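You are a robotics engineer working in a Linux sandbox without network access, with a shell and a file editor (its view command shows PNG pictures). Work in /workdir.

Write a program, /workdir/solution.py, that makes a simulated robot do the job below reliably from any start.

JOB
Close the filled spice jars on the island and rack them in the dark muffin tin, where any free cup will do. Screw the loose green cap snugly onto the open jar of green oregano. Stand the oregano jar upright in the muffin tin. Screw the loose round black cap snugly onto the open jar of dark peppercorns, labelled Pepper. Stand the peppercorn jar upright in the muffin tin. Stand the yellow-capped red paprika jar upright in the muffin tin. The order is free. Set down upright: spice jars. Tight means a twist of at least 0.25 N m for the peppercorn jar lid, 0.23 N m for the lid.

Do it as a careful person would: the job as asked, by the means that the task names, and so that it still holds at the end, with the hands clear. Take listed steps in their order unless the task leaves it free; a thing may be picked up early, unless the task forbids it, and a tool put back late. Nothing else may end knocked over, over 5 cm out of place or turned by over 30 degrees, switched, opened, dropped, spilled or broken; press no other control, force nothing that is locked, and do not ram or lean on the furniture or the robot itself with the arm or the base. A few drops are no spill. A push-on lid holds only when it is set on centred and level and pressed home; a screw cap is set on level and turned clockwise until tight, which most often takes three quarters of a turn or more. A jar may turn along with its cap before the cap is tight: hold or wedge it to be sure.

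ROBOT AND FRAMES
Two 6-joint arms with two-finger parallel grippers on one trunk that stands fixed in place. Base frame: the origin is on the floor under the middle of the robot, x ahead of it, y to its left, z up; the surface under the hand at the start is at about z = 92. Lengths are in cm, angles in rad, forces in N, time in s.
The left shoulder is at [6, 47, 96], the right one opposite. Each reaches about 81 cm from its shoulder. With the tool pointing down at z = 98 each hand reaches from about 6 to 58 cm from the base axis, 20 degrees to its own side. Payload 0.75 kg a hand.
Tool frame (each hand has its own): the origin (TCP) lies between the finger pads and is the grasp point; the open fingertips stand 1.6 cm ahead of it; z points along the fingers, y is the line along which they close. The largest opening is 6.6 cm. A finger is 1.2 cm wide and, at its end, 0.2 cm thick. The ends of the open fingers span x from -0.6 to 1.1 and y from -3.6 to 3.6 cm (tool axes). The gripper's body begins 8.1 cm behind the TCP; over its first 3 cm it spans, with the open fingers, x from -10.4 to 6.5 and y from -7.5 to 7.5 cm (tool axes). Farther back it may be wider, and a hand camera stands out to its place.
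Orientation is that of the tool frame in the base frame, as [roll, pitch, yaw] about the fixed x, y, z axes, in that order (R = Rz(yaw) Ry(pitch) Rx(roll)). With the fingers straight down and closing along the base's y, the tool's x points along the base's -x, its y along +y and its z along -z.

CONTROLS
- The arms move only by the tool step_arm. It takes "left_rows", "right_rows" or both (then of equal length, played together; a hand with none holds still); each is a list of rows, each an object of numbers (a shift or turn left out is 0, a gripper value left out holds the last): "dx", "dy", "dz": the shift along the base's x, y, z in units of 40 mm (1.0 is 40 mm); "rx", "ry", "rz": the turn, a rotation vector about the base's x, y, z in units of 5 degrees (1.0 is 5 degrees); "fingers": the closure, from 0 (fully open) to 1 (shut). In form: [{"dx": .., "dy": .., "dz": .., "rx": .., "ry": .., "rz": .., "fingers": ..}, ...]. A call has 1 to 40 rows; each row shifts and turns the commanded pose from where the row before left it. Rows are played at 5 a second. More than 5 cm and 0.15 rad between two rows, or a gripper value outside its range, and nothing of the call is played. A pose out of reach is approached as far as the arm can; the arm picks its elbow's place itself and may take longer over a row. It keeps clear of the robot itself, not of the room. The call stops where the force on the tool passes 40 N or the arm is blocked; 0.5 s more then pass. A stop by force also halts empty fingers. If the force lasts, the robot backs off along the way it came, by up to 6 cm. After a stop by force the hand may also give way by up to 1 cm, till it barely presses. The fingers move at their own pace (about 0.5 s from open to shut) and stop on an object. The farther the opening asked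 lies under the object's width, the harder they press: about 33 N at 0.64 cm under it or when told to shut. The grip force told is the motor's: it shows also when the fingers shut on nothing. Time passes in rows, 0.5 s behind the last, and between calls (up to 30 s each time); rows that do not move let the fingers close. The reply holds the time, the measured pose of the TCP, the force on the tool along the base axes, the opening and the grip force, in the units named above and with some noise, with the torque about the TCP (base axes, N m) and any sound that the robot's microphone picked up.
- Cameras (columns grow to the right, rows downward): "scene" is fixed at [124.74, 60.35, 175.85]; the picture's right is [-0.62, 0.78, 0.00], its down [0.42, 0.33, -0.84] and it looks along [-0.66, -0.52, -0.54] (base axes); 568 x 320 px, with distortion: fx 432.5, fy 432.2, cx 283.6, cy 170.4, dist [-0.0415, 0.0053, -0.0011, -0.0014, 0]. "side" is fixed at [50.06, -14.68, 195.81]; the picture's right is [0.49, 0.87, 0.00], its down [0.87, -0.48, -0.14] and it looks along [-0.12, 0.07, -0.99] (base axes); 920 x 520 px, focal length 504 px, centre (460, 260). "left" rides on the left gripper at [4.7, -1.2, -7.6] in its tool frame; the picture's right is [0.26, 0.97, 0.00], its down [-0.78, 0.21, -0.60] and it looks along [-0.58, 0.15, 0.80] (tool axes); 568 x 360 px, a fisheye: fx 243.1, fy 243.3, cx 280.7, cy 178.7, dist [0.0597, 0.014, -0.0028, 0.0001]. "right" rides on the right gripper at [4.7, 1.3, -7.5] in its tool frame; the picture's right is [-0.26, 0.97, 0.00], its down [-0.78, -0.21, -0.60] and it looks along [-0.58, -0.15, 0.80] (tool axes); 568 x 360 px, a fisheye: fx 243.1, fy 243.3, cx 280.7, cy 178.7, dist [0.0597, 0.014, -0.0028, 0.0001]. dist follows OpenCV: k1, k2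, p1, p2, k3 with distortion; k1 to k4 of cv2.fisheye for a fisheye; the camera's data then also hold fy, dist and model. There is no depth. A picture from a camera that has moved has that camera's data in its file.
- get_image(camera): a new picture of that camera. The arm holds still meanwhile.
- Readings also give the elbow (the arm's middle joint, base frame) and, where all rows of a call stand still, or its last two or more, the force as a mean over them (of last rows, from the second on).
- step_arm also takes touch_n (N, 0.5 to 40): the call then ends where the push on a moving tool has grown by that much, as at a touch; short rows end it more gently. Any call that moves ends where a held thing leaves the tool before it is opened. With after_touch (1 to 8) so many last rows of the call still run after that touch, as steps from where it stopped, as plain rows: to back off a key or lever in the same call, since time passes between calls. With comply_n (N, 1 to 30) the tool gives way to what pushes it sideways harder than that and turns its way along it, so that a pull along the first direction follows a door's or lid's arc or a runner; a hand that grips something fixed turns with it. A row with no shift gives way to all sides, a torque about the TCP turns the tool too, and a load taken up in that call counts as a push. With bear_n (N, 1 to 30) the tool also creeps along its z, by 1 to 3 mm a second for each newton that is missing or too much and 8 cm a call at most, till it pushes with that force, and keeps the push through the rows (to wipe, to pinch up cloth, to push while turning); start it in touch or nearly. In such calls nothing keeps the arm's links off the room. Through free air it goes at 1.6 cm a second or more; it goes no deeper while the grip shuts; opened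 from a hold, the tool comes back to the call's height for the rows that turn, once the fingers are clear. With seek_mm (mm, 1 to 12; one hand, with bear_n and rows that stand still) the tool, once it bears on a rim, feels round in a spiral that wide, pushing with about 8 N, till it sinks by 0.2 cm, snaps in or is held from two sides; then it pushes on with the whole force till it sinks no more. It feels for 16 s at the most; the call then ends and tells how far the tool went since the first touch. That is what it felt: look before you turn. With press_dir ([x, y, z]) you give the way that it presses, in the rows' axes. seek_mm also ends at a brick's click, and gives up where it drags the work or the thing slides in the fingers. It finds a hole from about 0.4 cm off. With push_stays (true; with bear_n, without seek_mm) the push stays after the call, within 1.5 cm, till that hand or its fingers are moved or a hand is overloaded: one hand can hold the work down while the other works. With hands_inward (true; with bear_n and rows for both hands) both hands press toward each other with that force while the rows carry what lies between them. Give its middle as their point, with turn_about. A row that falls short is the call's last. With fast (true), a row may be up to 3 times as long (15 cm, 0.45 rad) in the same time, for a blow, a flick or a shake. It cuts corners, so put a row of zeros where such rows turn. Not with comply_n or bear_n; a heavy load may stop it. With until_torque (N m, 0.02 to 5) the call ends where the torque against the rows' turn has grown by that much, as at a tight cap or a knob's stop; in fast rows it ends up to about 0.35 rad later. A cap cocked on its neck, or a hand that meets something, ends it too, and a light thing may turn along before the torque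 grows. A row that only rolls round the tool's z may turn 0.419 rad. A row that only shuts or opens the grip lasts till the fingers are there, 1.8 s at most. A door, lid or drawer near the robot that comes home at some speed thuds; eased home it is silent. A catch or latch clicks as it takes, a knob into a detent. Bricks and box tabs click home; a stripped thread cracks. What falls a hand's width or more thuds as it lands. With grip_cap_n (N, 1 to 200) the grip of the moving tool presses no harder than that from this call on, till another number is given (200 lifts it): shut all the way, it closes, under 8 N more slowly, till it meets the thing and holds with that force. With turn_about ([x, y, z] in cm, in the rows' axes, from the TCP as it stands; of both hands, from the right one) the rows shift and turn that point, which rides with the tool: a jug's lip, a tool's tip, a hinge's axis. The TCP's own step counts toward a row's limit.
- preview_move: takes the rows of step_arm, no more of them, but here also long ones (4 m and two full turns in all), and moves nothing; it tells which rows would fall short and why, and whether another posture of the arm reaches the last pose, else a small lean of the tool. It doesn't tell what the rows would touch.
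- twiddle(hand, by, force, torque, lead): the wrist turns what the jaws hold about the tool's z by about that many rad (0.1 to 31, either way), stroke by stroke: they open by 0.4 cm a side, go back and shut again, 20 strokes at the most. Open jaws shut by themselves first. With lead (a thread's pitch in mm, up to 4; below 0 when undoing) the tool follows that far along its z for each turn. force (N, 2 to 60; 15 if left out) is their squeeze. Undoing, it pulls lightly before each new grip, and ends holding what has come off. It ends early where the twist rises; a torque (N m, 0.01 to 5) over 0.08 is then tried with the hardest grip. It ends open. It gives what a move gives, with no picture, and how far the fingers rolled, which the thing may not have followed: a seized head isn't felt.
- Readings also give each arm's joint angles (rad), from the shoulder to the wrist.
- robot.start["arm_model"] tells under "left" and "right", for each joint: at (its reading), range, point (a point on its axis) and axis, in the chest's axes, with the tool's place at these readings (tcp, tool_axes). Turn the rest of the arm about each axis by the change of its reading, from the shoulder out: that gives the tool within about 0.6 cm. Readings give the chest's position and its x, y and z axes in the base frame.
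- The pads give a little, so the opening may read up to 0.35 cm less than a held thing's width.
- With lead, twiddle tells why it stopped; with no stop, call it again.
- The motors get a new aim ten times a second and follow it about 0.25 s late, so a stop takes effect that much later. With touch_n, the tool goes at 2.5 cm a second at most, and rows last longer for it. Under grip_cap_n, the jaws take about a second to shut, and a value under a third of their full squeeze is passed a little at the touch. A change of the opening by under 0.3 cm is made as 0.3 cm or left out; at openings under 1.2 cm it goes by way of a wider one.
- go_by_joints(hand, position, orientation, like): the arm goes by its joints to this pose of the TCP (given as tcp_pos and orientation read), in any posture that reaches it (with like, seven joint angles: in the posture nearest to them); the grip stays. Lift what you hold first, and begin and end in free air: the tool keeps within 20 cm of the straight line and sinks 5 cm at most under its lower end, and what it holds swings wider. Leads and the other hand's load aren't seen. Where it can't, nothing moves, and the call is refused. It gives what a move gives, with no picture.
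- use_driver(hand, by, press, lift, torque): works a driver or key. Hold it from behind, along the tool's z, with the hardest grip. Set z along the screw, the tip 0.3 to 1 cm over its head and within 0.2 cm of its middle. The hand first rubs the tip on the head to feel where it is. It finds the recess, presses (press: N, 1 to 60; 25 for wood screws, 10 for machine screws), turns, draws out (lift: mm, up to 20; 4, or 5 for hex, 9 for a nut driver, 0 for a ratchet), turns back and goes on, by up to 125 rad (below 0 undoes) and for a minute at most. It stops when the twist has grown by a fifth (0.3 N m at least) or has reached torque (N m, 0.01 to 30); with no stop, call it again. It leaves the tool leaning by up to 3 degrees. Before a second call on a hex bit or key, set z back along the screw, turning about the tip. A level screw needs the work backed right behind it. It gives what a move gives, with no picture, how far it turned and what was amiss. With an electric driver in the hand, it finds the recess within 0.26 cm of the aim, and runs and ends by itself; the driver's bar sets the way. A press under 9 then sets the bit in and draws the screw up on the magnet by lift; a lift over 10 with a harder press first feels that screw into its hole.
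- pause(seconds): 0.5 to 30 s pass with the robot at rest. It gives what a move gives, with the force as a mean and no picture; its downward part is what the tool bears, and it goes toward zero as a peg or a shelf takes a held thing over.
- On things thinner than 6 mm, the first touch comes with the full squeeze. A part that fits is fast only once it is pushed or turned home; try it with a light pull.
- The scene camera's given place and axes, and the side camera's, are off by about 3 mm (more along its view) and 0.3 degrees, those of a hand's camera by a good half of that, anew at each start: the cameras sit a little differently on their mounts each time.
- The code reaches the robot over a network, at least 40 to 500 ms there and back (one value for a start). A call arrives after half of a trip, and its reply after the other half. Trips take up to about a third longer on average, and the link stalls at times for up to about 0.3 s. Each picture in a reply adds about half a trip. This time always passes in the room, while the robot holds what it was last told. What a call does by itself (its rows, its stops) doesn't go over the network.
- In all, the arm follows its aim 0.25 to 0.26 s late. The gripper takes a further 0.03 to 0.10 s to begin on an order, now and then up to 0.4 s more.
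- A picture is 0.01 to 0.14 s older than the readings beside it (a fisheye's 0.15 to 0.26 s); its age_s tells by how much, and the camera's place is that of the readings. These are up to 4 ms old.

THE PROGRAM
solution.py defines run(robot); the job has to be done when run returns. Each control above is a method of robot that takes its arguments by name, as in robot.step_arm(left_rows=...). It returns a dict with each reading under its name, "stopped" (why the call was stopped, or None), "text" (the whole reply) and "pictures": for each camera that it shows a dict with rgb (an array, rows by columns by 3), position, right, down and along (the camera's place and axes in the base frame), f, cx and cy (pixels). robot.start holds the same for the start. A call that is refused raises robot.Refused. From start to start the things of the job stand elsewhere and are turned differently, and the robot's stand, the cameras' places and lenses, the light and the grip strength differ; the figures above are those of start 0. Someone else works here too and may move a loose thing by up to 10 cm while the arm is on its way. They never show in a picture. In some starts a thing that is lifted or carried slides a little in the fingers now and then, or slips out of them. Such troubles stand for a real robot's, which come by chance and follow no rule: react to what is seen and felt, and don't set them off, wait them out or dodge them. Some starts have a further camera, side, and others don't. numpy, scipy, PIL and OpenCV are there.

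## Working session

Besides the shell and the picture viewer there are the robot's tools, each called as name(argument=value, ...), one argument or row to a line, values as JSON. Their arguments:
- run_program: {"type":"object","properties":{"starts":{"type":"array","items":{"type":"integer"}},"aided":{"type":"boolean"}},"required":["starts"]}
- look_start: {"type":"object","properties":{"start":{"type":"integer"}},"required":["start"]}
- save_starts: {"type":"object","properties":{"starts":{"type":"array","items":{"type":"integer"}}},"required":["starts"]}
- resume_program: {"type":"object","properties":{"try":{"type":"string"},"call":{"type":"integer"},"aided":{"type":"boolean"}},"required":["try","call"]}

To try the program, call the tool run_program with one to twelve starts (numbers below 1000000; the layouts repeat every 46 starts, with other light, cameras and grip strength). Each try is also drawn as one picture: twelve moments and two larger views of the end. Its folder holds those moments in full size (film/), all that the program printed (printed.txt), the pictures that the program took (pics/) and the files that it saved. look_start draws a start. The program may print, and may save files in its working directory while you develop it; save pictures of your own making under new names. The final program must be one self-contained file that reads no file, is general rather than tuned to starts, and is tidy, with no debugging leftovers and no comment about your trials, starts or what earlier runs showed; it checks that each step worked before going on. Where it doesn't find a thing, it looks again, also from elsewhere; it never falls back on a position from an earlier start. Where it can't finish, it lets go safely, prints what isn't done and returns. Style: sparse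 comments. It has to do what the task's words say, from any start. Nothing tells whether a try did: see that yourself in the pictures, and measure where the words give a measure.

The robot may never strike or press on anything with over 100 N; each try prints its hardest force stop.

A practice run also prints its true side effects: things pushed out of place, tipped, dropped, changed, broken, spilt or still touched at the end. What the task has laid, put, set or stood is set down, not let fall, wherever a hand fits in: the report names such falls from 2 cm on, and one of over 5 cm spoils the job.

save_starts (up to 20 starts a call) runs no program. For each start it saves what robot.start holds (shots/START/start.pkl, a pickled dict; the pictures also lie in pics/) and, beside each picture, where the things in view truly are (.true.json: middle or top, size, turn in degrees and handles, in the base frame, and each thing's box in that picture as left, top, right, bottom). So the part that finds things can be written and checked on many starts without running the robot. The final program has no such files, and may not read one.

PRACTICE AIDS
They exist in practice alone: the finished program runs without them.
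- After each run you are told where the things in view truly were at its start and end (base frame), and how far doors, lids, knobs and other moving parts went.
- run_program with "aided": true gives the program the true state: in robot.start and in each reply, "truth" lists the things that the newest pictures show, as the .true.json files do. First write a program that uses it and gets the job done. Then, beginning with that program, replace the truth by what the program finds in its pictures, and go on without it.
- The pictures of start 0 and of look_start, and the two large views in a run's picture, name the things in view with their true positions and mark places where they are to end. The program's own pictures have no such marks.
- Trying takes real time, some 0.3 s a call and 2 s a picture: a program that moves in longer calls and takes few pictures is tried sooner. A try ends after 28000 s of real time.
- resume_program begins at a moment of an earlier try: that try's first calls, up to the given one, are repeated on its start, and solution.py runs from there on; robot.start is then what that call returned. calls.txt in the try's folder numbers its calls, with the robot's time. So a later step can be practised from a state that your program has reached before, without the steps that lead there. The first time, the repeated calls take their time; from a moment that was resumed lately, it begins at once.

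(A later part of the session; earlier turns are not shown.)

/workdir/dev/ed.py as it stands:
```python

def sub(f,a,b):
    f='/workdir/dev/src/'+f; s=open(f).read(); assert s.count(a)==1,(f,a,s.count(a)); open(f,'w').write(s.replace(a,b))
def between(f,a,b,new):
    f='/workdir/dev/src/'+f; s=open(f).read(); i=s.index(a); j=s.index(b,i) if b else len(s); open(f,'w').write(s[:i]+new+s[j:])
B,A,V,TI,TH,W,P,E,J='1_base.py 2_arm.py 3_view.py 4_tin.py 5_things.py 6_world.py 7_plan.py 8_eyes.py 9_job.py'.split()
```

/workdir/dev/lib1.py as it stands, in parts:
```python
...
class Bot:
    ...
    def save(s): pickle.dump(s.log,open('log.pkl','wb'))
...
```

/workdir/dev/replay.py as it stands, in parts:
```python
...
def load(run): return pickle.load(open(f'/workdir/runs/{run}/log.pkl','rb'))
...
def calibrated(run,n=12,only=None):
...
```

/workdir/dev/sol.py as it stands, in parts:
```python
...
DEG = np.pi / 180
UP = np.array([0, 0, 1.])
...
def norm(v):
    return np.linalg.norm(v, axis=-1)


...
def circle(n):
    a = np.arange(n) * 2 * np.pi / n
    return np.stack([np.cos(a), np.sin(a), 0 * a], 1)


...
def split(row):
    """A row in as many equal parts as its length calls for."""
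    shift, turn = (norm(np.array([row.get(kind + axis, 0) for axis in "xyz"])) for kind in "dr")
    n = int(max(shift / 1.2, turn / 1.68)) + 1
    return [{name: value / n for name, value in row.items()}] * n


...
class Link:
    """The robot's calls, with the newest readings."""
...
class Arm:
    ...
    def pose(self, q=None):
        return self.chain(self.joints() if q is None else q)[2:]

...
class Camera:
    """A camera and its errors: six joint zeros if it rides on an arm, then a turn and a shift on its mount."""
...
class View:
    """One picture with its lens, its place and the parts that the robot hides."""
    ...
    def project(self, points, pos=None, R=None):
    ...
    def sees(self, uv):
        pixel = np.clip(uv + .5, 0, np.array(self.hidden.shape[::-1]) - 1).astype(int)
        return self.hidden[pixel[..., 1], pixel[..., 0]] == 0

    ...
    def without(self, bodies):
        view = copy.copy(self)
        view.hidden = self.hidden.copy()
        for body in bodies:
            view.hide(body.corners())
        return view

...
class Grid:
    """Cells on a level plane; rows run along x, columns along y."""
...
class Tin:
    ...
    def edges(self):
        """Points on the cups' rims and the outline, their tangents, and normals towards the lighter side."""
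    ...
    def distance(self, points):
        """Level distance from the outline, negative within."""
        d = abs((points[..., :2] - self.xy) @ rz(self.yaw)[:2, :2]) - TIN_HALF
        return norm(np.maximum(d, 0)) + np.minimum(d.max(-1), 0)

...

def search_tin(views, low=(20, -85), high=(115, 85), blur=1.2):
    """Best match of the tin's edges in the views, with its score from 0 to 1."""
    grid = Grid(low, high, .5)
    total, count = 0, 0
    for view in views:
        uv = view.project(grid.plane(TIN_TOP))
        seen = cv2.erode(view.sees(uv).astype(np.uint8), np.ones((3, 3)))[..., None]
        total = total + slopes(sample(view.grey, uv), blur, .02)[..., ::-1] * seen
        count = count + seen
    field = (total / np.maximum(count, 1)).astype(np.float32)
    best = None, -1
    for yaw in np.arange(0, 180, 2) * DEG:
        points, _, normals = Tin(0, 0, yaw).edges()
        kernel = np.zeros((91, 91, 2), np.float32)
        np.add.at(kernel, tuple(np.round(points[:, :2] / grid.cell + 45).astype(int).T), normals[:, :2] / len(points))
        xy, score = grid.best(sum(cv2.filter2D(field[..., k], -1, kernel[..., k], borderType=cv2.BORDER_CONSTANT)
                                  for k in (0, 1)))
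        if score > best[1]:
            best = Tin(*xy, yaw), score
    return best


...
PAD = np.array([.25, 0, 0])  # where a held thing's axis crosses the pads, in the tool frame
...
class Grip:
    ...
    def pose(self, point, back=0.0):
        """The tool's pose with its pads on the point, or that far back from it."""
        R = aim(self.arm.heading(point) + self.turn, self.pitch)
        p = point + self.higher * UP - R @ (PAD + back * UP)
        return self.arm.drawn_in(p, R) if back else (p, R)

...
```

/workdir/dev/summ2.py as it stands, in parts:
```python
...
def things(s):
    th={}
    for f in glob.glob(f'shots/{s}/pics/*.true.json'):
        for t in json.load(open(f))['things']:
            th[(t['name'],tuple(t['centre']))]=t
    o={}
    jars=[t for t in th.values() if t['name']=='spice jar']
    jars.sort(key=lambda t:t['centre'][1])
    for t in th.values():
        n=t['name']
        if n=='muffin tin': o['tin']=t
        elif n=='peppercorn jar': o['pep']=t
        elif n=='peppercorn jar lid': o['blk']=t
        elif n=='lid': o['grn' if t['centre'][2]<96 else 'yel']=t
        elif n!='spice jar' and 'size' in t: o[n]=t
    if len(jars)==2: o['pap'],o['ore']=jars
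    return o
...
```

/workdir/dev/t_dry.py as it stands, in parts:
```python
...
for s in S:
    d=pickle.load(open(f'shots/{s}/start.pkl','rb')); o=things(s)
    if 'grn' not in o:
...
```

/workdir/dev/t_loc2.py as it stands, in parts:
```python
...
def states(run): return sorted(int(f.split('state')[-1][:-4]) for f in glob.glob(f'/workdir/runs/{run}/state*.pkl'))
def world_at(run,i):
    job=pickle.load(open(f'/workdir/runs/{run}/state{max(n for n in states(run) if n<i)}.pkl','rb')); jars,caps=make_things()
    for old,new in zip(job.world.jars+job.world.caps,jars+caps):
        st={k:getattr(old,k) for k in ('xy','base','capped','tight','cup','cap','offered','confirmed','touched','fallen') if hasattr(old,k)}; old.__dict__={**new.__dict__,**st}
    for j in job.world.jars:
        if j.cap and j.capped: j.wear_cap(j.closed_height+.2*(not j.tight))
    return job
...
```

run_program(
  starts=[1,7,14,25,33,40],
  aided=true,
)

```text
start 1: the program ran to its end; ended at 1227 s after 799 calls; force stops 1, the hardest at 40 N; side effects: spice tipped; lavender sprig was pushed out of place; stored muffin tin was pushed out of place; lavender jar was pushed out of place; butter dish was pushed out of place; picture: runs/031_start1/film.png
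truly, at the start (base frame, cm): spice jar middle [43.1, 15.5, 97.0], turned -89.0 degrees; muffin tin middle [65.5, 15.9, 93.6], turned 85.0 degrees; peppercorn jar middle [38.0, -0.7, 98.1], turned -164.0 degrees; spice jar middle [47.4, -13.0, 97.0], turned 46.0 degrees; grill dial middle [60.7, -51.3, 97.3], turned to 0.0 degrees (shut 0.0, open 230.0); lid middle [47.4, -13.0, 101.4], turned 46.0 degrees; middle island drawer middle [46.4, -33.0, 77.6], slid to 0.0 (shut 0.0, open 37.0)
truly, at the end (base frame, cm): spice jar middle [72.1, 19.9, 97.4], turned -153.0 degrees; muffin tin middle [80.5, 16.1, 93.6], turned 91.0 degrees; peppercorn jar middle [72.0, 28.0, 98.6], turned 97.0 degrees; spice jar middle [73.8, 2.6, 97.0], turned 46.0 degrees; grill dial middle [60.7, -51.3, 97.3], turned to 0.0 degrees (shut 0.0, open 230.0)
truly, parts that move: grill dial turns from 0 (shut) to 230 (open) degrees: 0 at the start, 0 to 0 on the way, 0 at the end; middle island drawer slides from 0 (shut) to 370 (open) mm: 0 at the start, 0 to 0 on the way, 0 at the end; left island drawer slides from 0 (shut) to 370 (open) mm: 0 at the start, 0 to 0 on the way, 0 at the end
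#50 papR36=2    #91 step_arm stopped in row 1 (right hand): the force on the tool passed its limit at 40
#106 Clore S #135 oreL60>32,20 #162 Tlore MOVED tin [-3.  8.] #204 oreL36=5 !#250 Setback: the muffin tin is not where it was.
#297 oreL36=5 !#332 Setback: the muffin tin is not where it was.
MOVED tin [-5. -4.] #374 oreL36=8 !#411 Setback: the muffin tin is not where it was.
#458 oreL26=8 !#472 Setback: no free way for the left arm.
MOVED tin [-3. -4.] #496 oreL26=8    #516 step_arm left hand out of reach, approached as far as the arm can: row 4 (row 4: the
!#532 Setback: the muffin tin is not where it was.
#573 oreL26=8    #577 step_arm left hand out of reach, approached as far as the arm can: row 8 (row 8: the
#617 pepL60>40,14 MOVED bla [0. 3.] #647 Clpep s S #689 Tlpep #738 pepL36=11 All three jars are closed and racked.
calls 800 pictures 258 cpu 58

start 7: the program ran to its end; ended at 1379 s after 769 calls; force stops 3, the hardest at 44 N; side effects: none; picture: runs/031_start7/film.png
truly, at the start (base frame, cm): spice jar middle [46.3, 17.7, 97.0], turned -46.0 degrees; muffin tin middle [71.5, 16.0, 93.6], turned -96.0 degrees; peppercorn jar middle [51.2, 10.5, 98.1], turned 73.0 degrees; spice jar middle [33.7, -9.9, 97.0], turned 54.0 degrees; lid middle [40.0, 17.6, 92.9], turned -90.0 degrees; peppercorn jar lid middle [40.0, 3.6, 93.1], turned -90.0 degrees; lid middle [33.7, -9.9, 101.4], turned 54.0 degrees; grill dial middle [65.7, -36.3, 97.3], turned to 0.0 degrees (shut 0.0, open 230.0)
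truly, at the end (base frame, cm): spice jar middle [61.9, 5.0, 97.4], turned -175.0 degrees; muffin tin middle [71.4, 16.1, 93.6], turned -96.0 degrees; peppercorn jar middle [62.7, 13.0, 98.5], turned -3.0 degrees; spice jar middle [64.4, 29.0, 97.4], turned 98.0 degrees
truly, parts that move: grill dial turns from 0 (shut) to 230 (open) degrees: 0 at the start, 0 to 0 on the way, 0 at the end; left island drawer slides from 0 (shut) to 370 (open) mm: 0 at the start, 0 to 0 on the way, 0 at the end; middle island drawer slides from 0 (shut) to 370 (open) mm: 0 at the start, 0 to 0 on the way, 0 at the end
MOVED tin [-1. -5.] #50 papL48=11 ~2.1 #74 papL48=11 !#136 Setback: the muffin tin is not where it was.
MOVED pap [8. 4.] #181 papL26=11 ~0.5    #222 step_arm left hand out of reach, approached as far as the arm can: row 1 (row 1: the
#223 pepR26>36,10 MOVED bla [0. 6.] #267 blaL66>46,26    #274 step_arm stopped in row 3 (left hand): the force on the tool passed its limit at 40 
   #276 step_arm stopped in row 3 (left hand): the force on the tool passed its limit at 44 
   #283 step_arm stopped in row 4 (left hand): the force on the tool passed its limit at 40 
!#283 Setback: the left arm was stopped: stopped in row 4 (left hand): the force on the tool passed its limit at 40 N (the readings are from after the stop); the commanded pose is now the measured one.
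#303 greL54>38,20 MOVED ore [-3. -1.] #327 oreL60>48,22 #352 Clore S #380 oreL36>38,-16 ~0.4 #433 Trore #506 oreL36=2 #566 blaR66>48,-12 #597 blaR78>36,2 #628 Clpep S #663 Tlpep #715 pepL36=5 All three jars are closed and racked.
calls 770 pictures 222 cpu 66

start 14: the program ran to its end; ended at 1063 s after 656 calls; force stops 0; side effects: none; picture: runs/031_start14/film.png
truly, at the start (base frame, cm): spice jar middle [44.0, 24.3, 97.0], turned 59.0 degrees; muffin tin middle [67.1, 21.7, 93.6], turned 95.0 degrees; peppercorn jar middle [33.6, -1.6, 98.1], turned -128.0 degrees; spice jar middle [39.1, -13.5, 97.0], turned 95.0 degrees; lid middle [35.0, 21.8, 92.9], turned -90.0 degrees; peppercorn jar lid middle [35.0, 7.8, 93.1], turned -90.0 degrees; lid middle [39.1, -13.5, 101.4], turned 95.0 degrees; grill dial middle [60.7, -31.3, 97.3], turned to 0.0 degrees (shut 0.0, open 230.0)
truly, at the end (base frame, cm): spice jar middle [61.8, 24.3, 97.4], turned -52.0 degrees; muffin tin middle [71.1, 23.2, 93.6], turned 108.0 degrees; peppercorn jar middle [59.4, 32.0, 98.5], turned -174.0 degrees; spice jar middle [64.3, 16.8, 97.4], turned -153.0 degrees; peppercorn jar lid middle [59.4, 32.0, 104.0], turned 137.0 degrees; right island drawer middle [46.4, -67.0, 77.6], slid to 0.0 (shut 0.0, open 37.0)
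truly, parts that move: grill dial turns from 0 (shut) to 230 (open) degrees: 0 at the start, 0 to 0 on the way, 0 at the end; right island drawer slides from 0 (shut) to 370 (open) mm: 0 at the start, 0 to 0 on the way, 0 at the end; left island drawer slides from 0 (shut) to 370 (open) mm: 0 at the start, 0 to 0 on the way, 0 at the end; middle island drawer slides from 0 (shut) to 370 (open) mm: 0 at the start, 0 to 0 on the way, 0 at the end
#50 papR36>44,-2 MOVED tin [-3.  0.] #80 papL36=2 !#120 Setback: the muffin tin is not where it was.
#168 papL48=5 !#215 Setback: the muffin tin is not where it was.
MOVED tin [-3. -3.] #263 papL36=5 ~1.0 #320 Clore S MOVED ore [3. 5.] #348 oreL60>34,22 #376 Tlore    #441 step_arm right hand out of reach, approached as far as the arm can: row 5 (row 5: th
#442 oreL60=8 #495 pepL60>36,16 MOVED pep [7. 1.] #527 Clpep S #560 Tlpep    #604 step_arm right hand out of reach, approached as far as the arm can: row 5 (row 5: th
#605 pepL60=11 All three jars are closed and racked.
calls 657 pictures 197 cpu 47

start 25: the program ran to its end; ended at 835 s after 537 calls; force stops 0; side effects: none; picture: runs/031_start25/film.png
truly, at the start (base frame, cm): spice jar middle [36.6, -3.5, 97.0], turned 68.0 degrees; muffin tin middle [59.3, 3.9, 93.6], turned -103.0 degrees; peppercorn jar middle [27.6, -11.9, 98.1], turned -77.0 degrees; spice jar middle [38.8, -20.6, 97.0], turned -80.0 degrees; lid middle [38.8, -20.6, 101.4], turned -80.0 degrees; peppercorn jar lid middle [27.2, -3.0, 93.1], turned -90.0 degrees; lid middle [27.2, 11.0, 92.9], turned -90.0 degrees
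truly, at the end (base frame, cm): spice jar middle [56.9, 21.0, 97.4], turned -12.0 degrees; muffin tin middle [60.4, 6.9, 93.6], turned -110.0 degrees; peppercorn jar middle [64.2, -7.3, 98.5], turned 157.0 degrees; spice jar middle [48.6, -1.5, 97.4], turned -92.0 degrees; grill dial middle [60.7, -51.3, 97.3], turned to 0.0 degrees (shut 0.0, open 230.0)
truly, parts that move: grill dial turns from 0 (shut) to 230 (open) degrees: 0 at the start, 0 to 0 on the way, 0 at the end; left island drawer slides from 0 (shut) to 370 (open) mm: 0 at the start, 0 to 0 on the way, 0 at the end; middle island drawer slides from 0 (shut) to 370 (open) mm: 0 at the start, 0 to 0 on the way, 0 at the end
MOVED tin [-0. -6.] #50 papR36=1 !#88 Setback: the muffin tin is not where it was.
#133 papR60=2 MOVED pep [-2.  3.] #178 Crpep S #213 pepR60>32,-24 ~0.8 MOVED pep [ 3. -4.] #242 Trpep #291 pepR36=0 MOVED ore [ 0. -7.] #353 oreL60>36,10 #392 Clore S #422 Tlore #471 oreL26=11 ~0.4 All three jars are closed and racked.
calls 538 pictures 159 cpu 44

start 33: the program ran to its end; ended at 838 s after 577 calls; force stops 0; side effects: none; picture: runs/031_start33/film.png
truly, at the start (base frame, cm): spice jar middle [43.8, 29.6, 97.0], turned -116.0 degrees; muffin tin middle [68.9, 14.7, 93.6], turned -99.0 degrees; peppercorn jar middle [46.8, -4.8, 98.1], turned -19.0 degrees; spice jar middle [36.9, -11.6, 97.0], turned -143.0 degrees; lid middle [40.0, 17.8, 92.9], turned -90.0 degrees; peppercorn jar lid middle [40.0, 3.8, 93.1], turned -90.0 degrees; lid middle [36.9, -11.6, 101.4], turned -143.0 degrees; grill dial middle [65.7, -36.3, 97.3], turned to 0.0 degrees (shut 0.0, open 230.0)
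truly, at the end (base frame, cm): spice jar middle [62.7, 27.3, 97.4], turned 155.0 degrees; muffin tin middle [69.9, 14.7, 93.6], turned -96.0 degrees; peppercorn jar middle [61.2, 11.5, 98.5], turned -123.0 degrees; spice jar middle [60.4, 3.5, 97.4], turned -116.0 degrees
truly, parts that move: grill dial turns from 0 (shut) to 230 (open) degrees: 0 at the start, 0 to 0 on the way, 0 at the end; left island drawer slides from 0 (shut) to 370 (open) mm: 0 at the start, 0 to 0 on the way, 0 at the end; middle island drawer slides from 0 (shut) to 370 (open) mm: 0 at the start, 0 to 0 on the way, 0 at the end
MOVED tin [-3.  7.] #50 papL36=5 !#91 Setback: the muffin tin is not where it was.
#144 papL36=2 ~1.9 MOVED gre [1. 8.] #193 Clore S #222 oreL60>38,22 #249 Tlore #312 oreL60=11 MOVED pep [-0.  6.] #364 pepR48>36,12 #404 Clpep ~0.5 S MOVED pep [-4.  1.] #435 Tlpep !#438 Setback: the peppercorn jar is not where it was.
#455 Tlpep #523 pepL48=5 All three jars are closed and racked.
calls 578 pictures 158 cpu 45

start 40: the program ran to its end; ended at 877 s after 541 calls; force stops 0; side effects: none; picture: runs/031_start40/film.png
truly, at the start (base frame, cm): spice jar middle [35.6, 24.0, 97.0], turned 94.0 degrees; muffin tin middle [66.0, 9.7, 93.6], turned -101.0 degrees; peppercorn jar middle [34.3, -7.8, 98.1], turned 17.0 degrees; spice jar middle [49.9, -21.4, 97.0], turned 60.0 degrees; lid middle [35.0, 16.0, 92.9], turned -90.0 degrees; peppercorn jar lid middle [35.0, 2.0, 93.1], turned -90.0 degrees; lid middle [49.9, -21.4, 101.4], turned 60.0 degrees; left island drawer middle [46.4, 31.0, 77.6], slid to 0.0 (shut 0.0, open 37.0); middle island drawer middle [46.4, -23.0, 77.6], slid to 0.0 (shut 0.0, open 37.0)
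truly, at the end (base frame, cm): spice jar middle [58.7, 15.1, 97.4], turned 18.0 degrees; muffin tin middle [66.0, 9.7, 93.6], turned -101.0 degrees; peppercorn jar middle [60.1, 23.0, 98.5], turned -53.0 degrees; spice jar middle [55.7, -0.4, 97.4], turned 70.0 degrees; grill dial middle [60.7, -41.3, 97.3], turned to 0.0 degrees (shut 0.0, open 230.0)
truly, parts that move: left island drawer slides from 0 (shut) to 370 (open) mm: 0 at the start, 0 to 0 on the way, 0 at the end; middle island drawer slides from 0 (shut) to 370 (open) mm: 0 at the start, 0 to 0 on the way, 0 at the end; grill dial turns from 0 (shut) to 230 (open) degrees: 0 at the start, 0 to 0 on the way, 0 at the end
MOVED tin [4. 5.] #50 papR36=5 !#94 Setback: the muffin tin is not where it was.
~0.5 #151 papR36=2 ~0.4 #210 Clore S #239 Tlore MOVED ore [ 3. -4.] #286 oreL60=8 #339 blaL66>32,0 MOVED bla [ 2. -5.] #362 blaL78>32,0 #385 Crpep S MOVED pep [ 2. -8.] #416 pepL60>32,-8 #441 Trpep #485 pepL36=11 All three jars are closed and racked.
calls 542 pictures 158 cpu 44
```

```bash
cd /workdir/dev; cat events.py; cat t_show.py; cat > t_tinmv.py <<'EOF'
import sys,pickle,numpy as np
for run in sys.argv[1:]:
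    L=pickle.load(open(f'/workdir/runs/{run}/log.pkl','rb')); last=None; out=[]
    for i,(n,k,r) in enumerate(L):
        for t in r.get('truth') or []:
            if t['name']=='muffin tin':
                c=np.array([*t['centre'][:2],t['yaw']/10])
                if last is not None and np.abs(c-last).max()>.25: out.append('#%d %s'%(i,(c-last).round(1)))
                if last is None or np.abs(c-last).max()>.25: last=c
    print(run,' '.join(out))
EOF
ulimit -v 2500000; python t_tinmv.py 031_start1 031_start7 031_start14 031_start25 031_start33 031_start40; sed -n 50,143p src/4_tin.py
```

```text
# events.py run...: slips and moves from an aided log
import sys, pickle, numpy as np
from scipy.spatial.transform import Rotation
np.set_printoptions(precision=1,suppress=True,linewidth=170)
def tracks(L):
    cur={}; out=[]
    for n,k,r in L:
        T=[t for t in r.get('truth') or [] if t['name'] in('spice jar','lid','peppercorn jar','peppercorn jar lid','muffin tin')]; now={}
        for t in sorted(T,key=lambda t:min([np.linalg.norm(np.subtract(t['centre'],u['centre'])) for u in cur.values() if u['name']==t['name']] or [99])):
            c=[(np.linalg.norm(np.subtract(t['centre'],u['centre'])),key) for key,u in cur.items() if u['name']==t['name'] and key not in now]
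            nn=sum(u['name']==t['name'] for u in {**cur,**now}.values())
            if c and (min(c)[0]<9 or nn>=(2 if t['name'] in('lid','spice jar') else 1)): key=min(c)[1]
            else: key=t['name'][:3]+t['name'][-3:]+'%d'%t['centre'][1]
            now[key]=t
        cur.update(now); out.append(now)
    return out
def events(L):
    TR=tracks(L); last={}; rd=L[0][2]
    for i,((n,k,r),now) in enumerate(zip(L,TR)):
        if 'left_tcp_pos' in r: rd=r
        for key,t in now.items():
            c=np.array(t['centre'],float); rel=None
            for a in('left','right'):
                p=np.array(rd[a+'_tcp_pos']); R=Rotation.from_euler('xyz',rd[a+'_orientation']).as_matrix()
                if rd[a+'_gripper_force']>5 and np.linalg.norm((c-p)[:2])<4.5 and abs(c[2]-p[2])<8: rel=(a,(c-p)@R)
            if key in last and 'left_tcp_pos' in r:
                j,c0,rel0,t0=last[key]
                if rel and rel0 and rel[0]==rel0[0]:
                    if np.linalg.norm(rel[1]-rel0[1])>.45 or abs(t['tilt']-t0['tilt'])>4: print('  #%d SLIDE'%i,key,rel[0],rel0[1],rel[1],'tilt',t0['tilt'],t['tilt'],'z',c[2],'open',rd[rel[0]+'_opening'])
                elif i-j==1 and (np.linalg.norm(c-c0)>.7 or abs(t.get('tilt',0)-t0.get('tilt',0))>6): print('  #%d %s'%(i,'DROP' if rel0 else 'MOVE'),key,c0,c,'tilt',t0.get('tilt'),t.get('tilt'),'L',np.array(rd['left_tcp_pos']),'R',np.array(rd['right_tcp_pos']))
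                elif np.linalg.norm(c-c0)>1.5 and not rel0 and not rel: print('  #%d..%d move'%(j,i),key,c0,c)
            if 'left_tcp_pos' in r or key not in last: last[key]=(i,c,rel,t)
if __name__=='__main__':
    for run in sys.argv[1:]:
        print(run); events(pickle.load(open(f'/workdir/runs/{run}/log.pkl','rb')))
# t_show.py run arm from to [names]: readings per call
import sys; sys.path.insert(0,'/workdir/dev')
from events import *
run,a,i0,i1=sys.argv[1],sys.argv[2],int(sys.argv[3]),int(sys.argv[4]); keys=sys.argv[5:]
L=pickle.load(open(f'/workdir/runs/{run}/log.pkl','rb')); TR=tracks(L)
for i in range(i0,min(i1+1,len(L))):
    n,k,r=L[i]
    if 'left_tcp_pos' not in r: print(i,n,k); continue
    rows=k.get(a+'_rows',[])
    print(i,n[:4],len(rows),{x:y for x,y in k.items() if 'rows' not in x} or '','t%.1f'%r['clock'],np.array(r[a+'_tcp_pos']),'F',np.array(r.get(a+'_mean force',r[a+'_ft_force'])).round(0),'o%.2f g%.0f'%(r[a+'_opening'],r[a+'_gripper_force']),*['%s %s t%s'%(key[:6],np.array(t['centre']),t.get('tilt')) for key,t in TR[i].items() if any(key.startswith(x) for x in keys)])
031_start1 #235 [ 0.3 -0.2  0.1] #237 [ 0.8 -0.2  0.1] #243 [ 0.8 -1.1  0.8] #245 [ 0.3 -0.7  0.4] #396 [0.8 0.  0. ] #398 [ 2.   0.2 -0.3] #400 [ 1.5  0.2 -0.2] #402 [1.7 0.3 0. ] #404 [ 3.1  0.7 -0.1] #406 [ 3.2  0.9 -0.1] #519 [ 0.5  0.1 -0.1]
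031_start7 
031_start14 #105 [0.4 0.1 0.2] #107 [0.6 0.1 0.3] #288 [1.7 0.6 0.5] #290 [0.3 0.1 0.1] #294 [0.8 0.5 0.2]
031_start25 #73 [ 0.3  1.  -0.2] #75 [ 0.8  1.8 -0.5]
031_start33 #80 [ 0.8 -0.1  0.3] #112 [0.3 0.  0.1]
031_start40 
        total = total + slopes(sample(view.grey, uv), blur, .02)[..., ::-1] * seen
        count = count + seen
    field = (total / np.maximum(count, 1)).astype(np.float32)
    best = None, -1
    for yaw in np.arange(0, 180, 2) * DEG:
        points, _, normals = Tin(0, 0, yaw).edges()
        kernel = np.zeros((91, 91, 2), np.float32)
        np.add.at(kernel, tuple(np.round(points[:, :2] / grid.cell + 45).astype(int).T), normals[:, :2] / len(points))
        xy, score = grid.best(sum(cv2.filter2D(field[..., k], -1, kernel[..., k], borderType=cv2.BORDER_CONSTANT)
                                  for k in (0, 1)))
        if score > best[1]:
            best = Tin(*xy, yaw), score
    return best


def turn_to_tin(view, tin):
    """Camera axes that bring the tin's edges onto the picture's, for a hand that is not yet calibrated."""
    points, tangents, outward = (part[::2] for part in tin.edges())
    field = slopes(view.grey, 2, .015) * (view.hidden == 0)[..., None]
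    normal = view.outline(points, tangents, outward)[1]
    steps, best = np.arange(-12, 12.1, .8) * DEG, (-np.inf, None)
    for roll in np.arange(-12, 12.1, 2) * DEG:
        turns = view.R @ rot([(a, b, roll) for a in steps for b in steps])
        scores = (sample(field, view.project(points[None], R=turns)) * normal).sum((1, 2))
        best = max(best, (scores.max(), turns[scores.argmax()]), key=lambda pair: pair[0])
    return best[1]


def match_tin(view, tin, R):
    """The tin's edge pixels in a hand view: which of its points, where, and their normals."""
    points, tangents, outward = tin.edges()
    pos, image = view.pos, cv2.GaussianBlur(view.grey, (0, 0), .7)
    for reach in (7, 5, 4, 3, 2, 2):
        uv, normal = view.outline(points, tangents, outward, pos, R)
        found, good = view.find_edges(image, uv, normal, reach, .025)
        if good.sum() < 50:
            return None

        def misfit(x):
            gap = view.project(points[good], pos + x[3:], rot(x[:3]) @ R) - found[good]
            return np.r_[(gap * normal[good]).sum(1), .15 * (pos + x[3:] - view.pos)]

        fit = least_squares(misfit, np.zeros(6), loss="cauchy", f_scale=.4)
        pos, R = pos + fit.x[3:], rot(fit.x[:3]) @ R
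    if np.median(abs(fit.fun)) > .4 or good.sum() < .6 * view.sees(uv).sum():
        return None
    return good, found[good], normal[good]


def refit_tin(view, tin):
    """The tin as this calibrated view has it, or None if it is not about there."""
    match = match_tin(view, tin, view.R)
    if match is None:
        return None
    good, found, normal = match

    def moved(x):
        return Tin(tin.x + x[0], tin.y + x[1], tin.yaw + x[2] * DEG)

    def misfit(x):
        return np.r_[((view.project(moved(x).edges()[0][good] + x[3] * UP) - found) * normal).sum(1), 3 * x[3]]

    return moved(least_squares(misfit, np.zeros(4), loss="soft_l1", f_scale=.5).x)


def calibrate(matches, tin):
    """Fits the cameras' errors and the tin's place to the tin's edges. Returns the tin and each view's misfit."""
    cameras = list(dict.fromkeys(view.camera for view, _ in matches))

    def unpack(x):
        errors = {camera: part * camera.spread for camera, part in zip(cameras, x[3:].reshape(-1, 12))}
        return Tin(tin.x + x[0], tin.y + x[1], tin.yaw + x[2] * DEG), errors

    def gaps(x):
        moved, errors = unpack(x)
        points = moved.edges()[0]
        return [((view.project(points[good], *view.placed(errors[view.camera])) - found) * normal).sum(1)
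                for view, (good, found, normal) in matches]

    def cost(x, scale):
        gap = np.concatenate(gaps(x)) / scale
        return np.r_[scale * np.sign(gap) * np.sqrt(np.log1p(gap * gap)), x[:3] / 2, 1.5 * x[3:]]

    x = np.zeros(3 + 12 * len(cameras))
    for scale in (8, 1.5, .4):
        x = least_squares(cost, x, args=(scale,), ftol=1e-4).x
    fitted, errors = unpack(x)
    for camera in cameras:
        camera.errors = errors[camera]
        if camera.arm:
            camera.arm.zero = camera.errors[:6]
    return fitted, [float(np.median(abs(gap))) for gap in gaps(x)]
```

View /workdir/runs/031_start1/film.png

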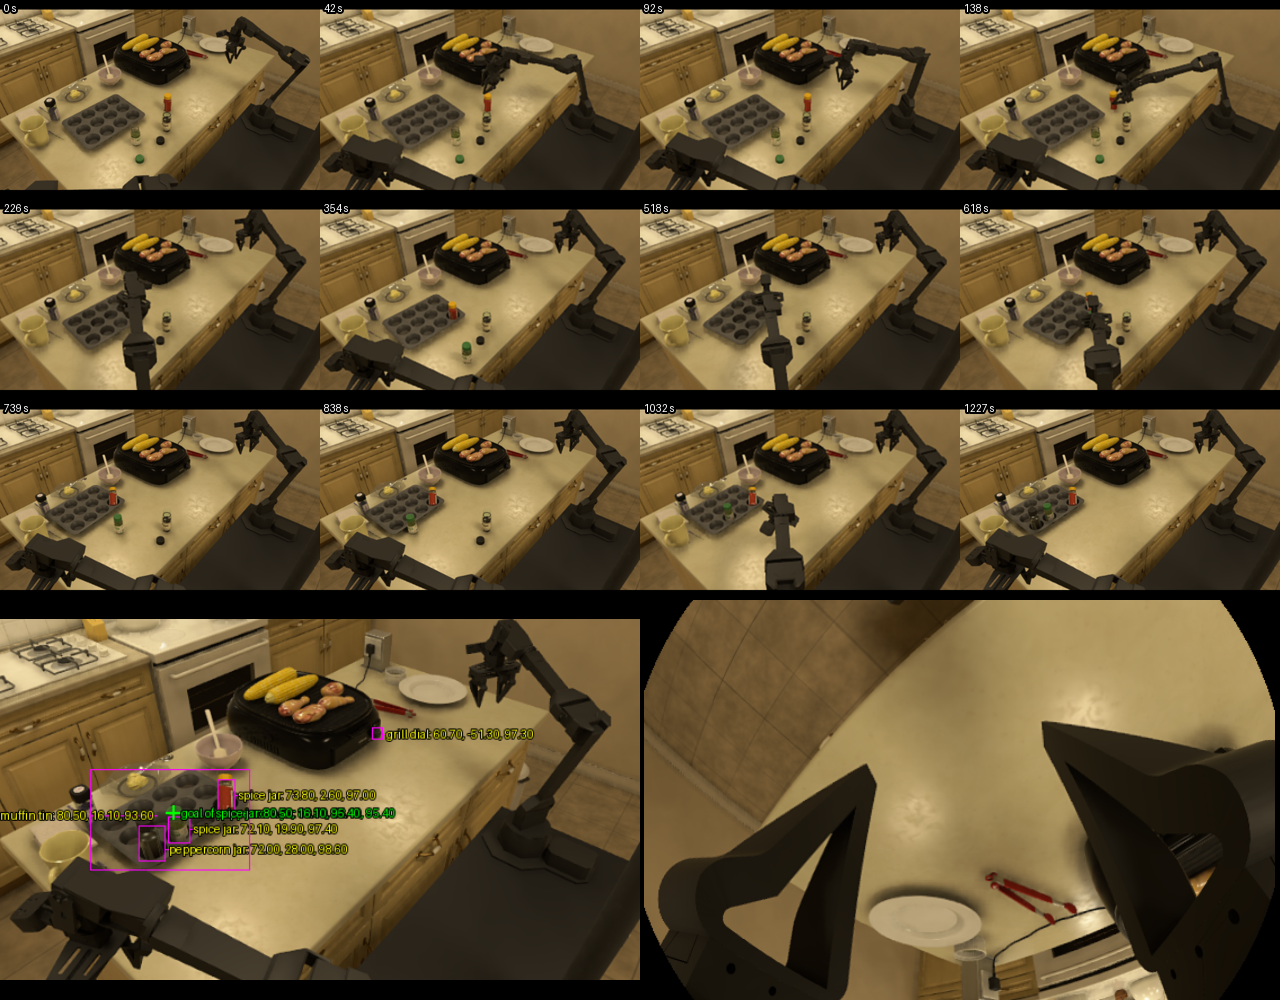

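```bash
cd /workdir/dev; ulimit -v 2500000; python t_show.py 031_start1 right 84 96 muf spi | cut -c1-260; python t_show.py 031_start7 left 267 286 peplid | cut -c1-200; grep -h "#27[0-9]\|#28[0-3]" ../runs/031_start7/details.txt; echo; for r in ../runs/02[5-7]_*; do awk -v r=$r '$2=="loc" && $6>2.2 {print r, $0}' $r/details.txt; done
```

```text
84 get_image {'camera': 'right'}
85 step 4  t148.5 [ 55.5   3.2 102. ] F [-22. -22.  -7.] o4.14 g32 spijar [43.1 15.5 97. ] t0 muftin [65.5 15.9 93.6] t0 spijar [ 55.7   3.1 101.5] t0
86 get_image {'camera': 'right'}
87 step 2  t150.1 [ 55.8   4.9 102.5] F [-24. -27. -10.] o4.14 g32 spijar [43.1 15.5 97. ] t0 muftin [65.5 15.9 93.6] t0 spijar [ 56.    4.7 102. ] t0
88 get_image {'camera': 'right'}
89 paus 0 {'seconds': 0.5} t151.8 [ 55.8   4.9 102.6] F [-23. -26.  -9.] o4.14 g32 spijar [43.1 15.5 97. ] t0 muftin [65.5 15.9 93.6] t0 spijar [ 56.    4.7 102.1] t0
90 get_image {'camera': 'right'}
91 step 1  t153.7 [ 55.8   4.8 100.5] F [3. 3. 2.] o4.14 g32 spijar [43.1 15.5 97. ] t0 muftin [65.5 15.9 93.6] t0 spijar [ 56.1   4.6 100.1] t1
92 step 1  t154.6 [ 55.8   4.7 100.6] F [22. 23. -0.] o4.14 g32 spijar [43.1 15.5 97. ] t0 muftin [65.5 15.9 93.6] t0 spijar [ 56.    4.6 100.2] t1
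93 step 1  t155.6 [ 55.7   4.6 101.4] F [15. 17. -3.] o4.14 g31 spijar [43.1 15.5 97. ] t0 muftin [65.5 15.9 93.6] t0 spijar [ 55.9   4.4 100.9] t0
94 step 4  t157.2 [55.8  4.5 99.8] F [26. 26.  2.] o4.14 g32 spijar [43.1 15.5 97. ] t0 muftin [65.5 15.9 93.6] t0 spijar [56.   4.3 99.4] t0
95 get_image {'camera': 'right'}
96 step 3  t158.9 [55.5  4.6 98.5] F [18. 18.  4.] o4.14 g32 spijar [43.1 15.5 97. ] t0 muftin [65.5 15.9 93.6] t0 spijar [55.8  4.4 98.1] t0
267 step 0  t474.1 [ 28.5  57.5 117.1] F [-1. -1. -1.] o6.60 g0
268 step 27  t489.2 [ 35.3   1.7 106.9] F [-10.  17.  -9.] o6.60 g0 peplid [40.   3.6 93.1] t0
269 paus 0 {'seconds': 0.5} t490.7 [ 35.2   1.7 106.9] F [-9. 16. -8.] o6.60 g0 peplid [40.   3.6 93.1] t0
270 get_image {'camera': 'left'}
271 step 5  t493.3 [ 38.8   5.  101.5] F [  8. -12.  25.] o6.60 g0 peplid [40.   3.6 93.1] t0
272 paus 0 {'seconds': 0.5} t494.8 [ 39.    5.1 101.5] F [ 4. -5. 21.] o6.60 g0 peplid [40.   3.6 93.1] t0
273 get_image {'camera': 'left'}
274 step 3  t497.3 [ 40.2   5.2 101.5] F [ 0.  2. -2.] o6.60 g0 peplid [40.   3.6 93.1] t0
275 step 3  t498.8 [ 40.4   5.1 101.5] F [-6. 17. 24.] o6.60 g0 peplid [40.   3.6 93.1] t0
276 step 3  t500.4 [ 40.5   5.1 101.4] F [-1.  2. -2.] o6.60 g0 peplid [40.   3.6 93.1] t0
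277 step 3  t501.9 [39.7  5.  97.9] F [-1.  6.  9.] o6.60 g0 peplid [40.   3.6 93.1] t0
278 step 1  t503.1 [39.7  4.7 97.9] F [-5. 13. 11.] o6.60 g0 peplid [40.   3.6 93.1] t0
279 step 1  t504.2 [39.6  4.6 97.9] F [-4. 13. 17.] o6.60 g0 peplid [40.   3.6 93.1] t0
280 step 1  t505.3 [39.6  4.4 98. ] F [ 5. -1. 30.] o6.60 g0 peplid [40.   3.6 93.1] t0
281 paus 0 {'seconds': 0.5} t506.8 [39.6  4.4 98. ] F [ 4.  0. 31.] o6.60 g0 peplid [40.   3.6 93.1] t0
282 get_image {'camera': 'left'}
283 step 4  t509.2 [40.2  4.  98.1] F [-0.  0. -1.] o6.60 g0 peplid [40.   3.6 93.1] t0
284 step 2  t510.5 [40.1  3.9 98.1] F [ 3. -1. -0.] o6.60 g0 peplid [40.   3.6 93.1] t0
285 step 2  t511.9 [40.1  3.9 98.1] F [ 1. -1. -1.] o6.60 g0 peplid [40.   3.6 93.1] t0
286 step 7  t514.2 [ 37.7   5.5 104.2] F [ 2. -1. -8.] o6.60 g0 peplid [40.   3.6 93.1] t0
#270 loc bla d21 shift 5.50 err [0.69 0.05] 
#273 loc bla d15 shift 0.02 err [0.67 0.03] 
#282 loc bla d12 shift 0.04 err [ 0.66 -0.  ] 

../runs/025_start9 #468 loc pep d16 shift 2.26 err [1.21 0.98]
../runs/026_start24 #182 loc pep d24 shift 2.68 err [-0.47 -0.14]
../runs/026_start28 #309 loc pep d12 shift 2.40 err [-2.76  1.86]
```

```bash
cd /workdir/dev; cat > /tmp/e6.py <<'EOF'
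import sys; sys.path.insert(0,'/workdir/dev')
from ed import *
sub(TI, "def search_tin(views, low=(20, -85), high=(115, 85), blur=1.2):\n    \"\"\"Best match of the tin's edges in the views, with its score from 0 to 1.\"\"\"\n    grid = Grid(low, high, .5)\n",
 "def search_tin(views, near=None, blur=1.2):\n    \"\"\"Best match of the tin's edges in the views, anywhere or near a former place, with its score from 0 to 1.\"\"\"\n    grid = Grid(near.xy - 35, near.xy + 35, .5) if near else Grid((20, -85), (115, 85), .5)\n")
sub(TI, "for yaw in np.arange(0, 180, 2) * DEG:", "for yaw in near.yaw + np.arange(-40, 41, 2) * DEG if near else np.arange(0, 180, 2) * DEG:")
EOF
python /tmp/e6.py; cat src/[1-9]_*.py > sol.py; cat > t_tinhaul.py <<'EOF'
from t_loc2 import *
import time
rows=[]
for run in sys.argv[1:]:
    L=load(run); rd=L[0][2]; idx=[]
    for i,(n,k,r) in enumerate(L):
        if 'left_tcp_pos' in r: rd=r
        if n=='get_image' and i>50 and k['camera'] in('left','right') and rd[k['camera']+'_gripper_force']>5 and rd[k['camera']+'_opening']>4.0 and L[i-1][0]=='step_arm': idx.append(i)
    del L; L,tin,arms,cams,V=calibrated(run,only=set(idx[::2])); jobs={}
    for i in idx[::2]:
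        s=max(n for n in states(run) if n<i); W=(jobs.get(s) or jobs.setdefault(s,world_at(run,i))).world; v=V.pop(i)
        p,R=v.camera.arm.pose(v.joints+v.camera.errors[:6]); d=float(W.tin.distance(p))
        if d>17: continue
        class Ld: corners=lambda self: p+R@PAD+np.vstack([2.5*circle(8)-6*UP,2.5*circle(8)+6*UP])
        t0=time.process_time(); b=v.without([Ld()]+[j for j in W.jars if j.racked]); t,sc=search_tin([b],W.tin,1.6); dt=time.process_time()-t0
        vis=b.sees(b.project(W.tin.edges()[0])).mean()
        rows.append((d,np.degrees(np.arcsin(-R[2,2])),vis,sc,norm(t.xy-W.tin.xy),abs(t.yaw-W.tin.yaw)/DEG,dt))
    del L,V
A=np.array(rows); np.save('/tmp/tinhaul.npy',A); ok=(A[:,4]<1.6)&(A[:,5]<4.5)
print(len(A),'ok',ok.mean(),'cpu',A[:,6].mean()); print('ok: vis',np.percentile(A[ok,2],[0,10,50]),'score',np.percentile(A[ok,3],[0,10,50]),'shift',np.percentile(A[ok,4],[50,90,100])); print(A[~ok][:40])
EOF
ulimit -v 2500000; time timeout 550 python t_tinhaul.py 027_start126 027_start127 027_start128 027_start129 027_start130 027_start131 027_start132 027_start134
```

```text
223 ok 0.3273542600896861 cpu 0.14046806161883418
ok: vis [0.11 0.18 0.34] score [0.09 0.12 0.21] shift [0.5  1.12 1.58]
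[[ 8.76 60.24  0.    0.04 37.4  28.    0.15]
 [ 9.17 60.91  0.    0.06 21.54 28.    0.15]
 [14.9  59.8   0.    0.07 32.5  30.    0.15]
 [14.34 59.67  0.17  0.12 10.31 16.    0.15]
 [ 5.02 60.19  0.17  0.11  7.57  2.    0.15]
 [ 5.67 59.94  0.    0.05 29.55 26.    0.15]
 [ 6.08 60.37  0.    0.06 24.19 12.    0.15]
 [ 8.43 60.75  0.    0.06 21.22 28.    0.16]
 [14.57 59.95  0.    0.06 22.36 14.    0.16]
 [12.99 60.39  0.    0.07 33.38 20.    0.16]
 [ 5.83 60.39  0.    0.06 17.51  8.    0.15]
 [ 1.29 60.34  0.07  0.11  4.12  0.    0.15]
 [-4.8  59.66  0.14  0.1   2.69  8.    0.15]
 [11.89 60.23  0.03  0.04 32.04 32.    0.15]
 [13.55 60.75  0.06  0.05 10.    6.    0.15]
 [15.69 60.    0.05  0.09  7.52  2.    0.14]
 [16.86 26.03  0.22  0.12 15.52  2.    0.15]
 [ 6.28 26.15  0.36  0.21  8.38  0.    0.15]
 [ 3.44 26.47  0.41  0.27  7.91  0.    0.15]
 [-0.08 26.08  0.38  0.26  7.76  0.    0.15]
 [-4.9  26.02  0.27  0.18 15.89  2.    0.13]
 [-5.04 25.74  0.33  0.23 15.79  2.    0.14]
 [ 9.82 59.24  0.13  0.09  8.51  4.    0.14]
 [ 8.42 59.8   0.24  0.13  9.    4.    0.13]
 [ 6.72 59.8   0.21  0.13  8.5   2.    0.13]
 [ 4.69 59.81  0.27  0.14  8.    2.    0.13]
 [13.23 57.71  0.14  0.09  7.02  0.    0.14]
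 [ 6.11 56.67  0.19  0.1  11.34  6.    0.14]
 [ 4.93 59.64  0.01  0.05 20.16 10.    0.14]
 [ 5.89 59.64  0.02  0.06  7.11 18.    0.14]
 [ 8.29 60.27  0.    0.07 10.01 30.    0.13]
 [10.39 59.71  0.    0.07 10.2  36.    0.14]
 [ 9.91 59.81  0.    0.05 11.88 36.    0.14]
 [12.5  59.55  0.01  0.08 10.55 34.    0.15]
 [16.34 60.5   0.1   0.09  8.    2.    0.14]
 [15.96 60.27  0.    0.04 29.26 10.    0.15]
 [14.87 65.07  0.06  0.08 11.05 40.    0.14]
 [ 7.57 63.62  0.06  0.09  4.03 22.    0.15]
 [ 3.24 62.22  0.11  0.12  5.02 14.    0.14]
 [-1.12 61.81  0.14  0.13  3.2  10.    0.14]]
real	0m38.300s
user	0m35.105s
sys	0m0.773s
```

```bash
cd /workdir/dev; cat > t_tinfix.py <<'EOF'
from replay import *
import json
rows=[]
for d in sorted(glob.glob('/workdir/shots/*'),key=lambda d:int(d.split('/')[-1])):
    st=pickle.load(open(d+'/start.pkl','rb'))
    class R_: start=st
    link=Link(R_); arms=[Arm(link,n) for n in('left','right')]
    T=[t for f in glob.glob(d+'/pics/*.true.json') for t in (lambda j:j if isinstance(j,list) else j['things'])(json.load(open(f))) if t['name']=='muffin tin'][0]
    tin=Tin(*T['centre'][:2],T['yaw']*DEG); o=[]
    for c in ('scene','side'):
        if c not in st['pictures']: continue
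        v=View(st['pictures'][c],Camera(c)); t,sc=search_tin([v],Tin(tin.x+3,tin.y-2,tin.yaw+.05))
        o.append('%s v%.2f s%.2f e%.1f'%(c[:2],v.sees(v.project(tin.edges()[0])).mean(),sc,norm(t.xy-tin.xy)))
    print(d.split('/')[-1],*o,end=' | ')
EOF
ulimit -v 2500000; time timeout 550 python t_tinfix.py
```

```text
0 sc v0.99 s0.72 e1.1 si v1.00 s0.86 e0.5 | 1 sc v1.00 s0.72 e0.7 si v1.00 s0.87 e0.0 | 2 sc v0.99 s0.73 e0.7 si v1.00 s0.53 e1.8 | 3 sc v1.00 s0.37 e7.6 si v1.00 s0.83 e0.0 | 4 sc v1.00 s0.74 e0.5 si v1.00 s0.87 e0.0 | 5 sc v1.00 s0.71 e1.1 si v1.00 s0.60 e0.5 | 6 sc v1.00 s0.68 e1.1 si v0.93 s0.79 e0.7 | 7 sc v1.00 s0.74 e0.7 si v0.94 s0.80 e0.0 | 8 sc v1.00 s0.75 e0.5 si v1.00 s0.86 e0.5 | 9 sc v1.00 s0.62 e1.6 si v1.00 s0.83 e0.0 | 10 sc v1.00 s0.69 e0.5 si v1.00 s0.86 e0.5 | 11 sc v1.00 s0.75 e0.5 si v0.78 s0.66 e0.0 | 12 sc v0.90 s0.65 e1.1 si v1.00 s0.60 e0.5 | 13 sc v1.00 s0.74 e0.0 si v1.00 s0.87 e0.5 | 14 sc v1.00 s0.73 e0.5 si v1.00 s0.85 e0.0 | 15 sc v1.00 s0.74 e0.5 si v1.00 s0.83 e0.0 | 16 sc v1.00 s0.74 e0.5 si v1.00 s0.83 e0.0 | 17 sc v1.00 s0.81 e1.1 si v1.00 s0.87 e0.0 | 18 sc v1.00 s0.70 e1.4 si v1.00 s0.72 e0.5 | 19 sc v1.00 s0.78 e1.1 si v1.00 s0.85 e0.0 | 20 sc v1.00 s0.50 e0.5 si v1.00 s0.85 e0.0 | 21 sc v1.00 s0.76 e0.5 si v1.00 s0.87 e0.5 | 22 sc v1.00 s0.45 e2.0 si v1.00 s0.87 e0.5 | 23 sc v0.85 s0.68 e0.5 si v1.00 s0.65 e1.8 | 24 sc v1.00 s0.75 e0.5 si v1.00 s0.86 e0.5 | 25 sc v1.00 s0.73 e0.7 si v1.00 s0.68 e1.1 | 26 sc v0.92 s0.74 e0.0 si v1.00 s0.70 e1.0 | 27 sc v1.00 s0.70 e1.5 si v1.00 s0.85 e0.0 | 28 sc v1.00 s0.60 e0.5 si v1.00 s0.73 e0.5 | 29 sc v1.00 s0.83 e0.7 si v1.00 s0.50 e0.5 | 30 sc v1.00 s0.68 e1.1 si v1.00 s0.85 e0.0 | 31 sc v1.00 s0.75 e0.7 si v1.00 s0.62 e0.7 | 32 sc v1.00 s0.75 e1.1 si v1.00 s0.86 e0.7 | 33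 sc v1.00 s0.74 e0.7 si v1.00 s0.68 e0.5 | 34 sc v1.00 s0.75 e0.5 si v0.84 s0.70 e0.0 | 35 sc v1.00 s0.58 e1.1 si v1.00 s0.86 e0.5 | 36 sc v0.93 s0.68 e0.0 si v1.00 s0.87 e0.5 | 37 sc v1.00 s0.75 e0.5 si v1.00 s0.86 e0.5 | 38 sc v1.00 s0.69 e0.5 si v1.00 s0.86 e0.0 | 39 sc v1.00 s0.74 e0.5 si v1.00 s0.34 e1.1 | 40 sc v1.00 s0.78 e0.7 si v1.00 s0.85 e0.5 | 41 sc v1.00 s0.73 e0.5 si v1.00 s0.60 e1.0 | 42 sc v1.00 s0.59 e0.0 si v0.99 s0.83 e0.5 | 43 sc v0.92 s0.74 e0.7 si v1.00 s0.86 e0.0 | 44 sc v1.00 s0.75 e1.0 si v1.00 s0.87 e0.5 | 45 sc v1.00 s0.67 e0.7 si v1.00 s0.83 e0.0 | 46 sc v1.00 s0.77 e0.5 si v0.97 s0.84 e0.5 | 47 sc v1.00 s0.75 e0.7 si v1.00 s0.35 e8.6 | 48 sc v0.91 s0.68 e0.7 si v1.00 s0.69 e0.7 | 49 sc v1.00 s0.46 e0.7 si v1.00 s0.85 e0.5 | 50 sc v1.00 s0.73 e1.1 si v1.00 s0.81 e0.0 | 51 sc v1.00 s0.75 e0.7 si v1.00 s0.54 e0.5 | 52 sc v0.85 s0.64 e0.7 si v1.00 s0.71 e1.6 | 53 sc v1.00 s0.73 e0.5 si v0.88 s0.75 e0.0 | 
real	0m16.971s
user	0m16.331s
sys	0m0.120s
```

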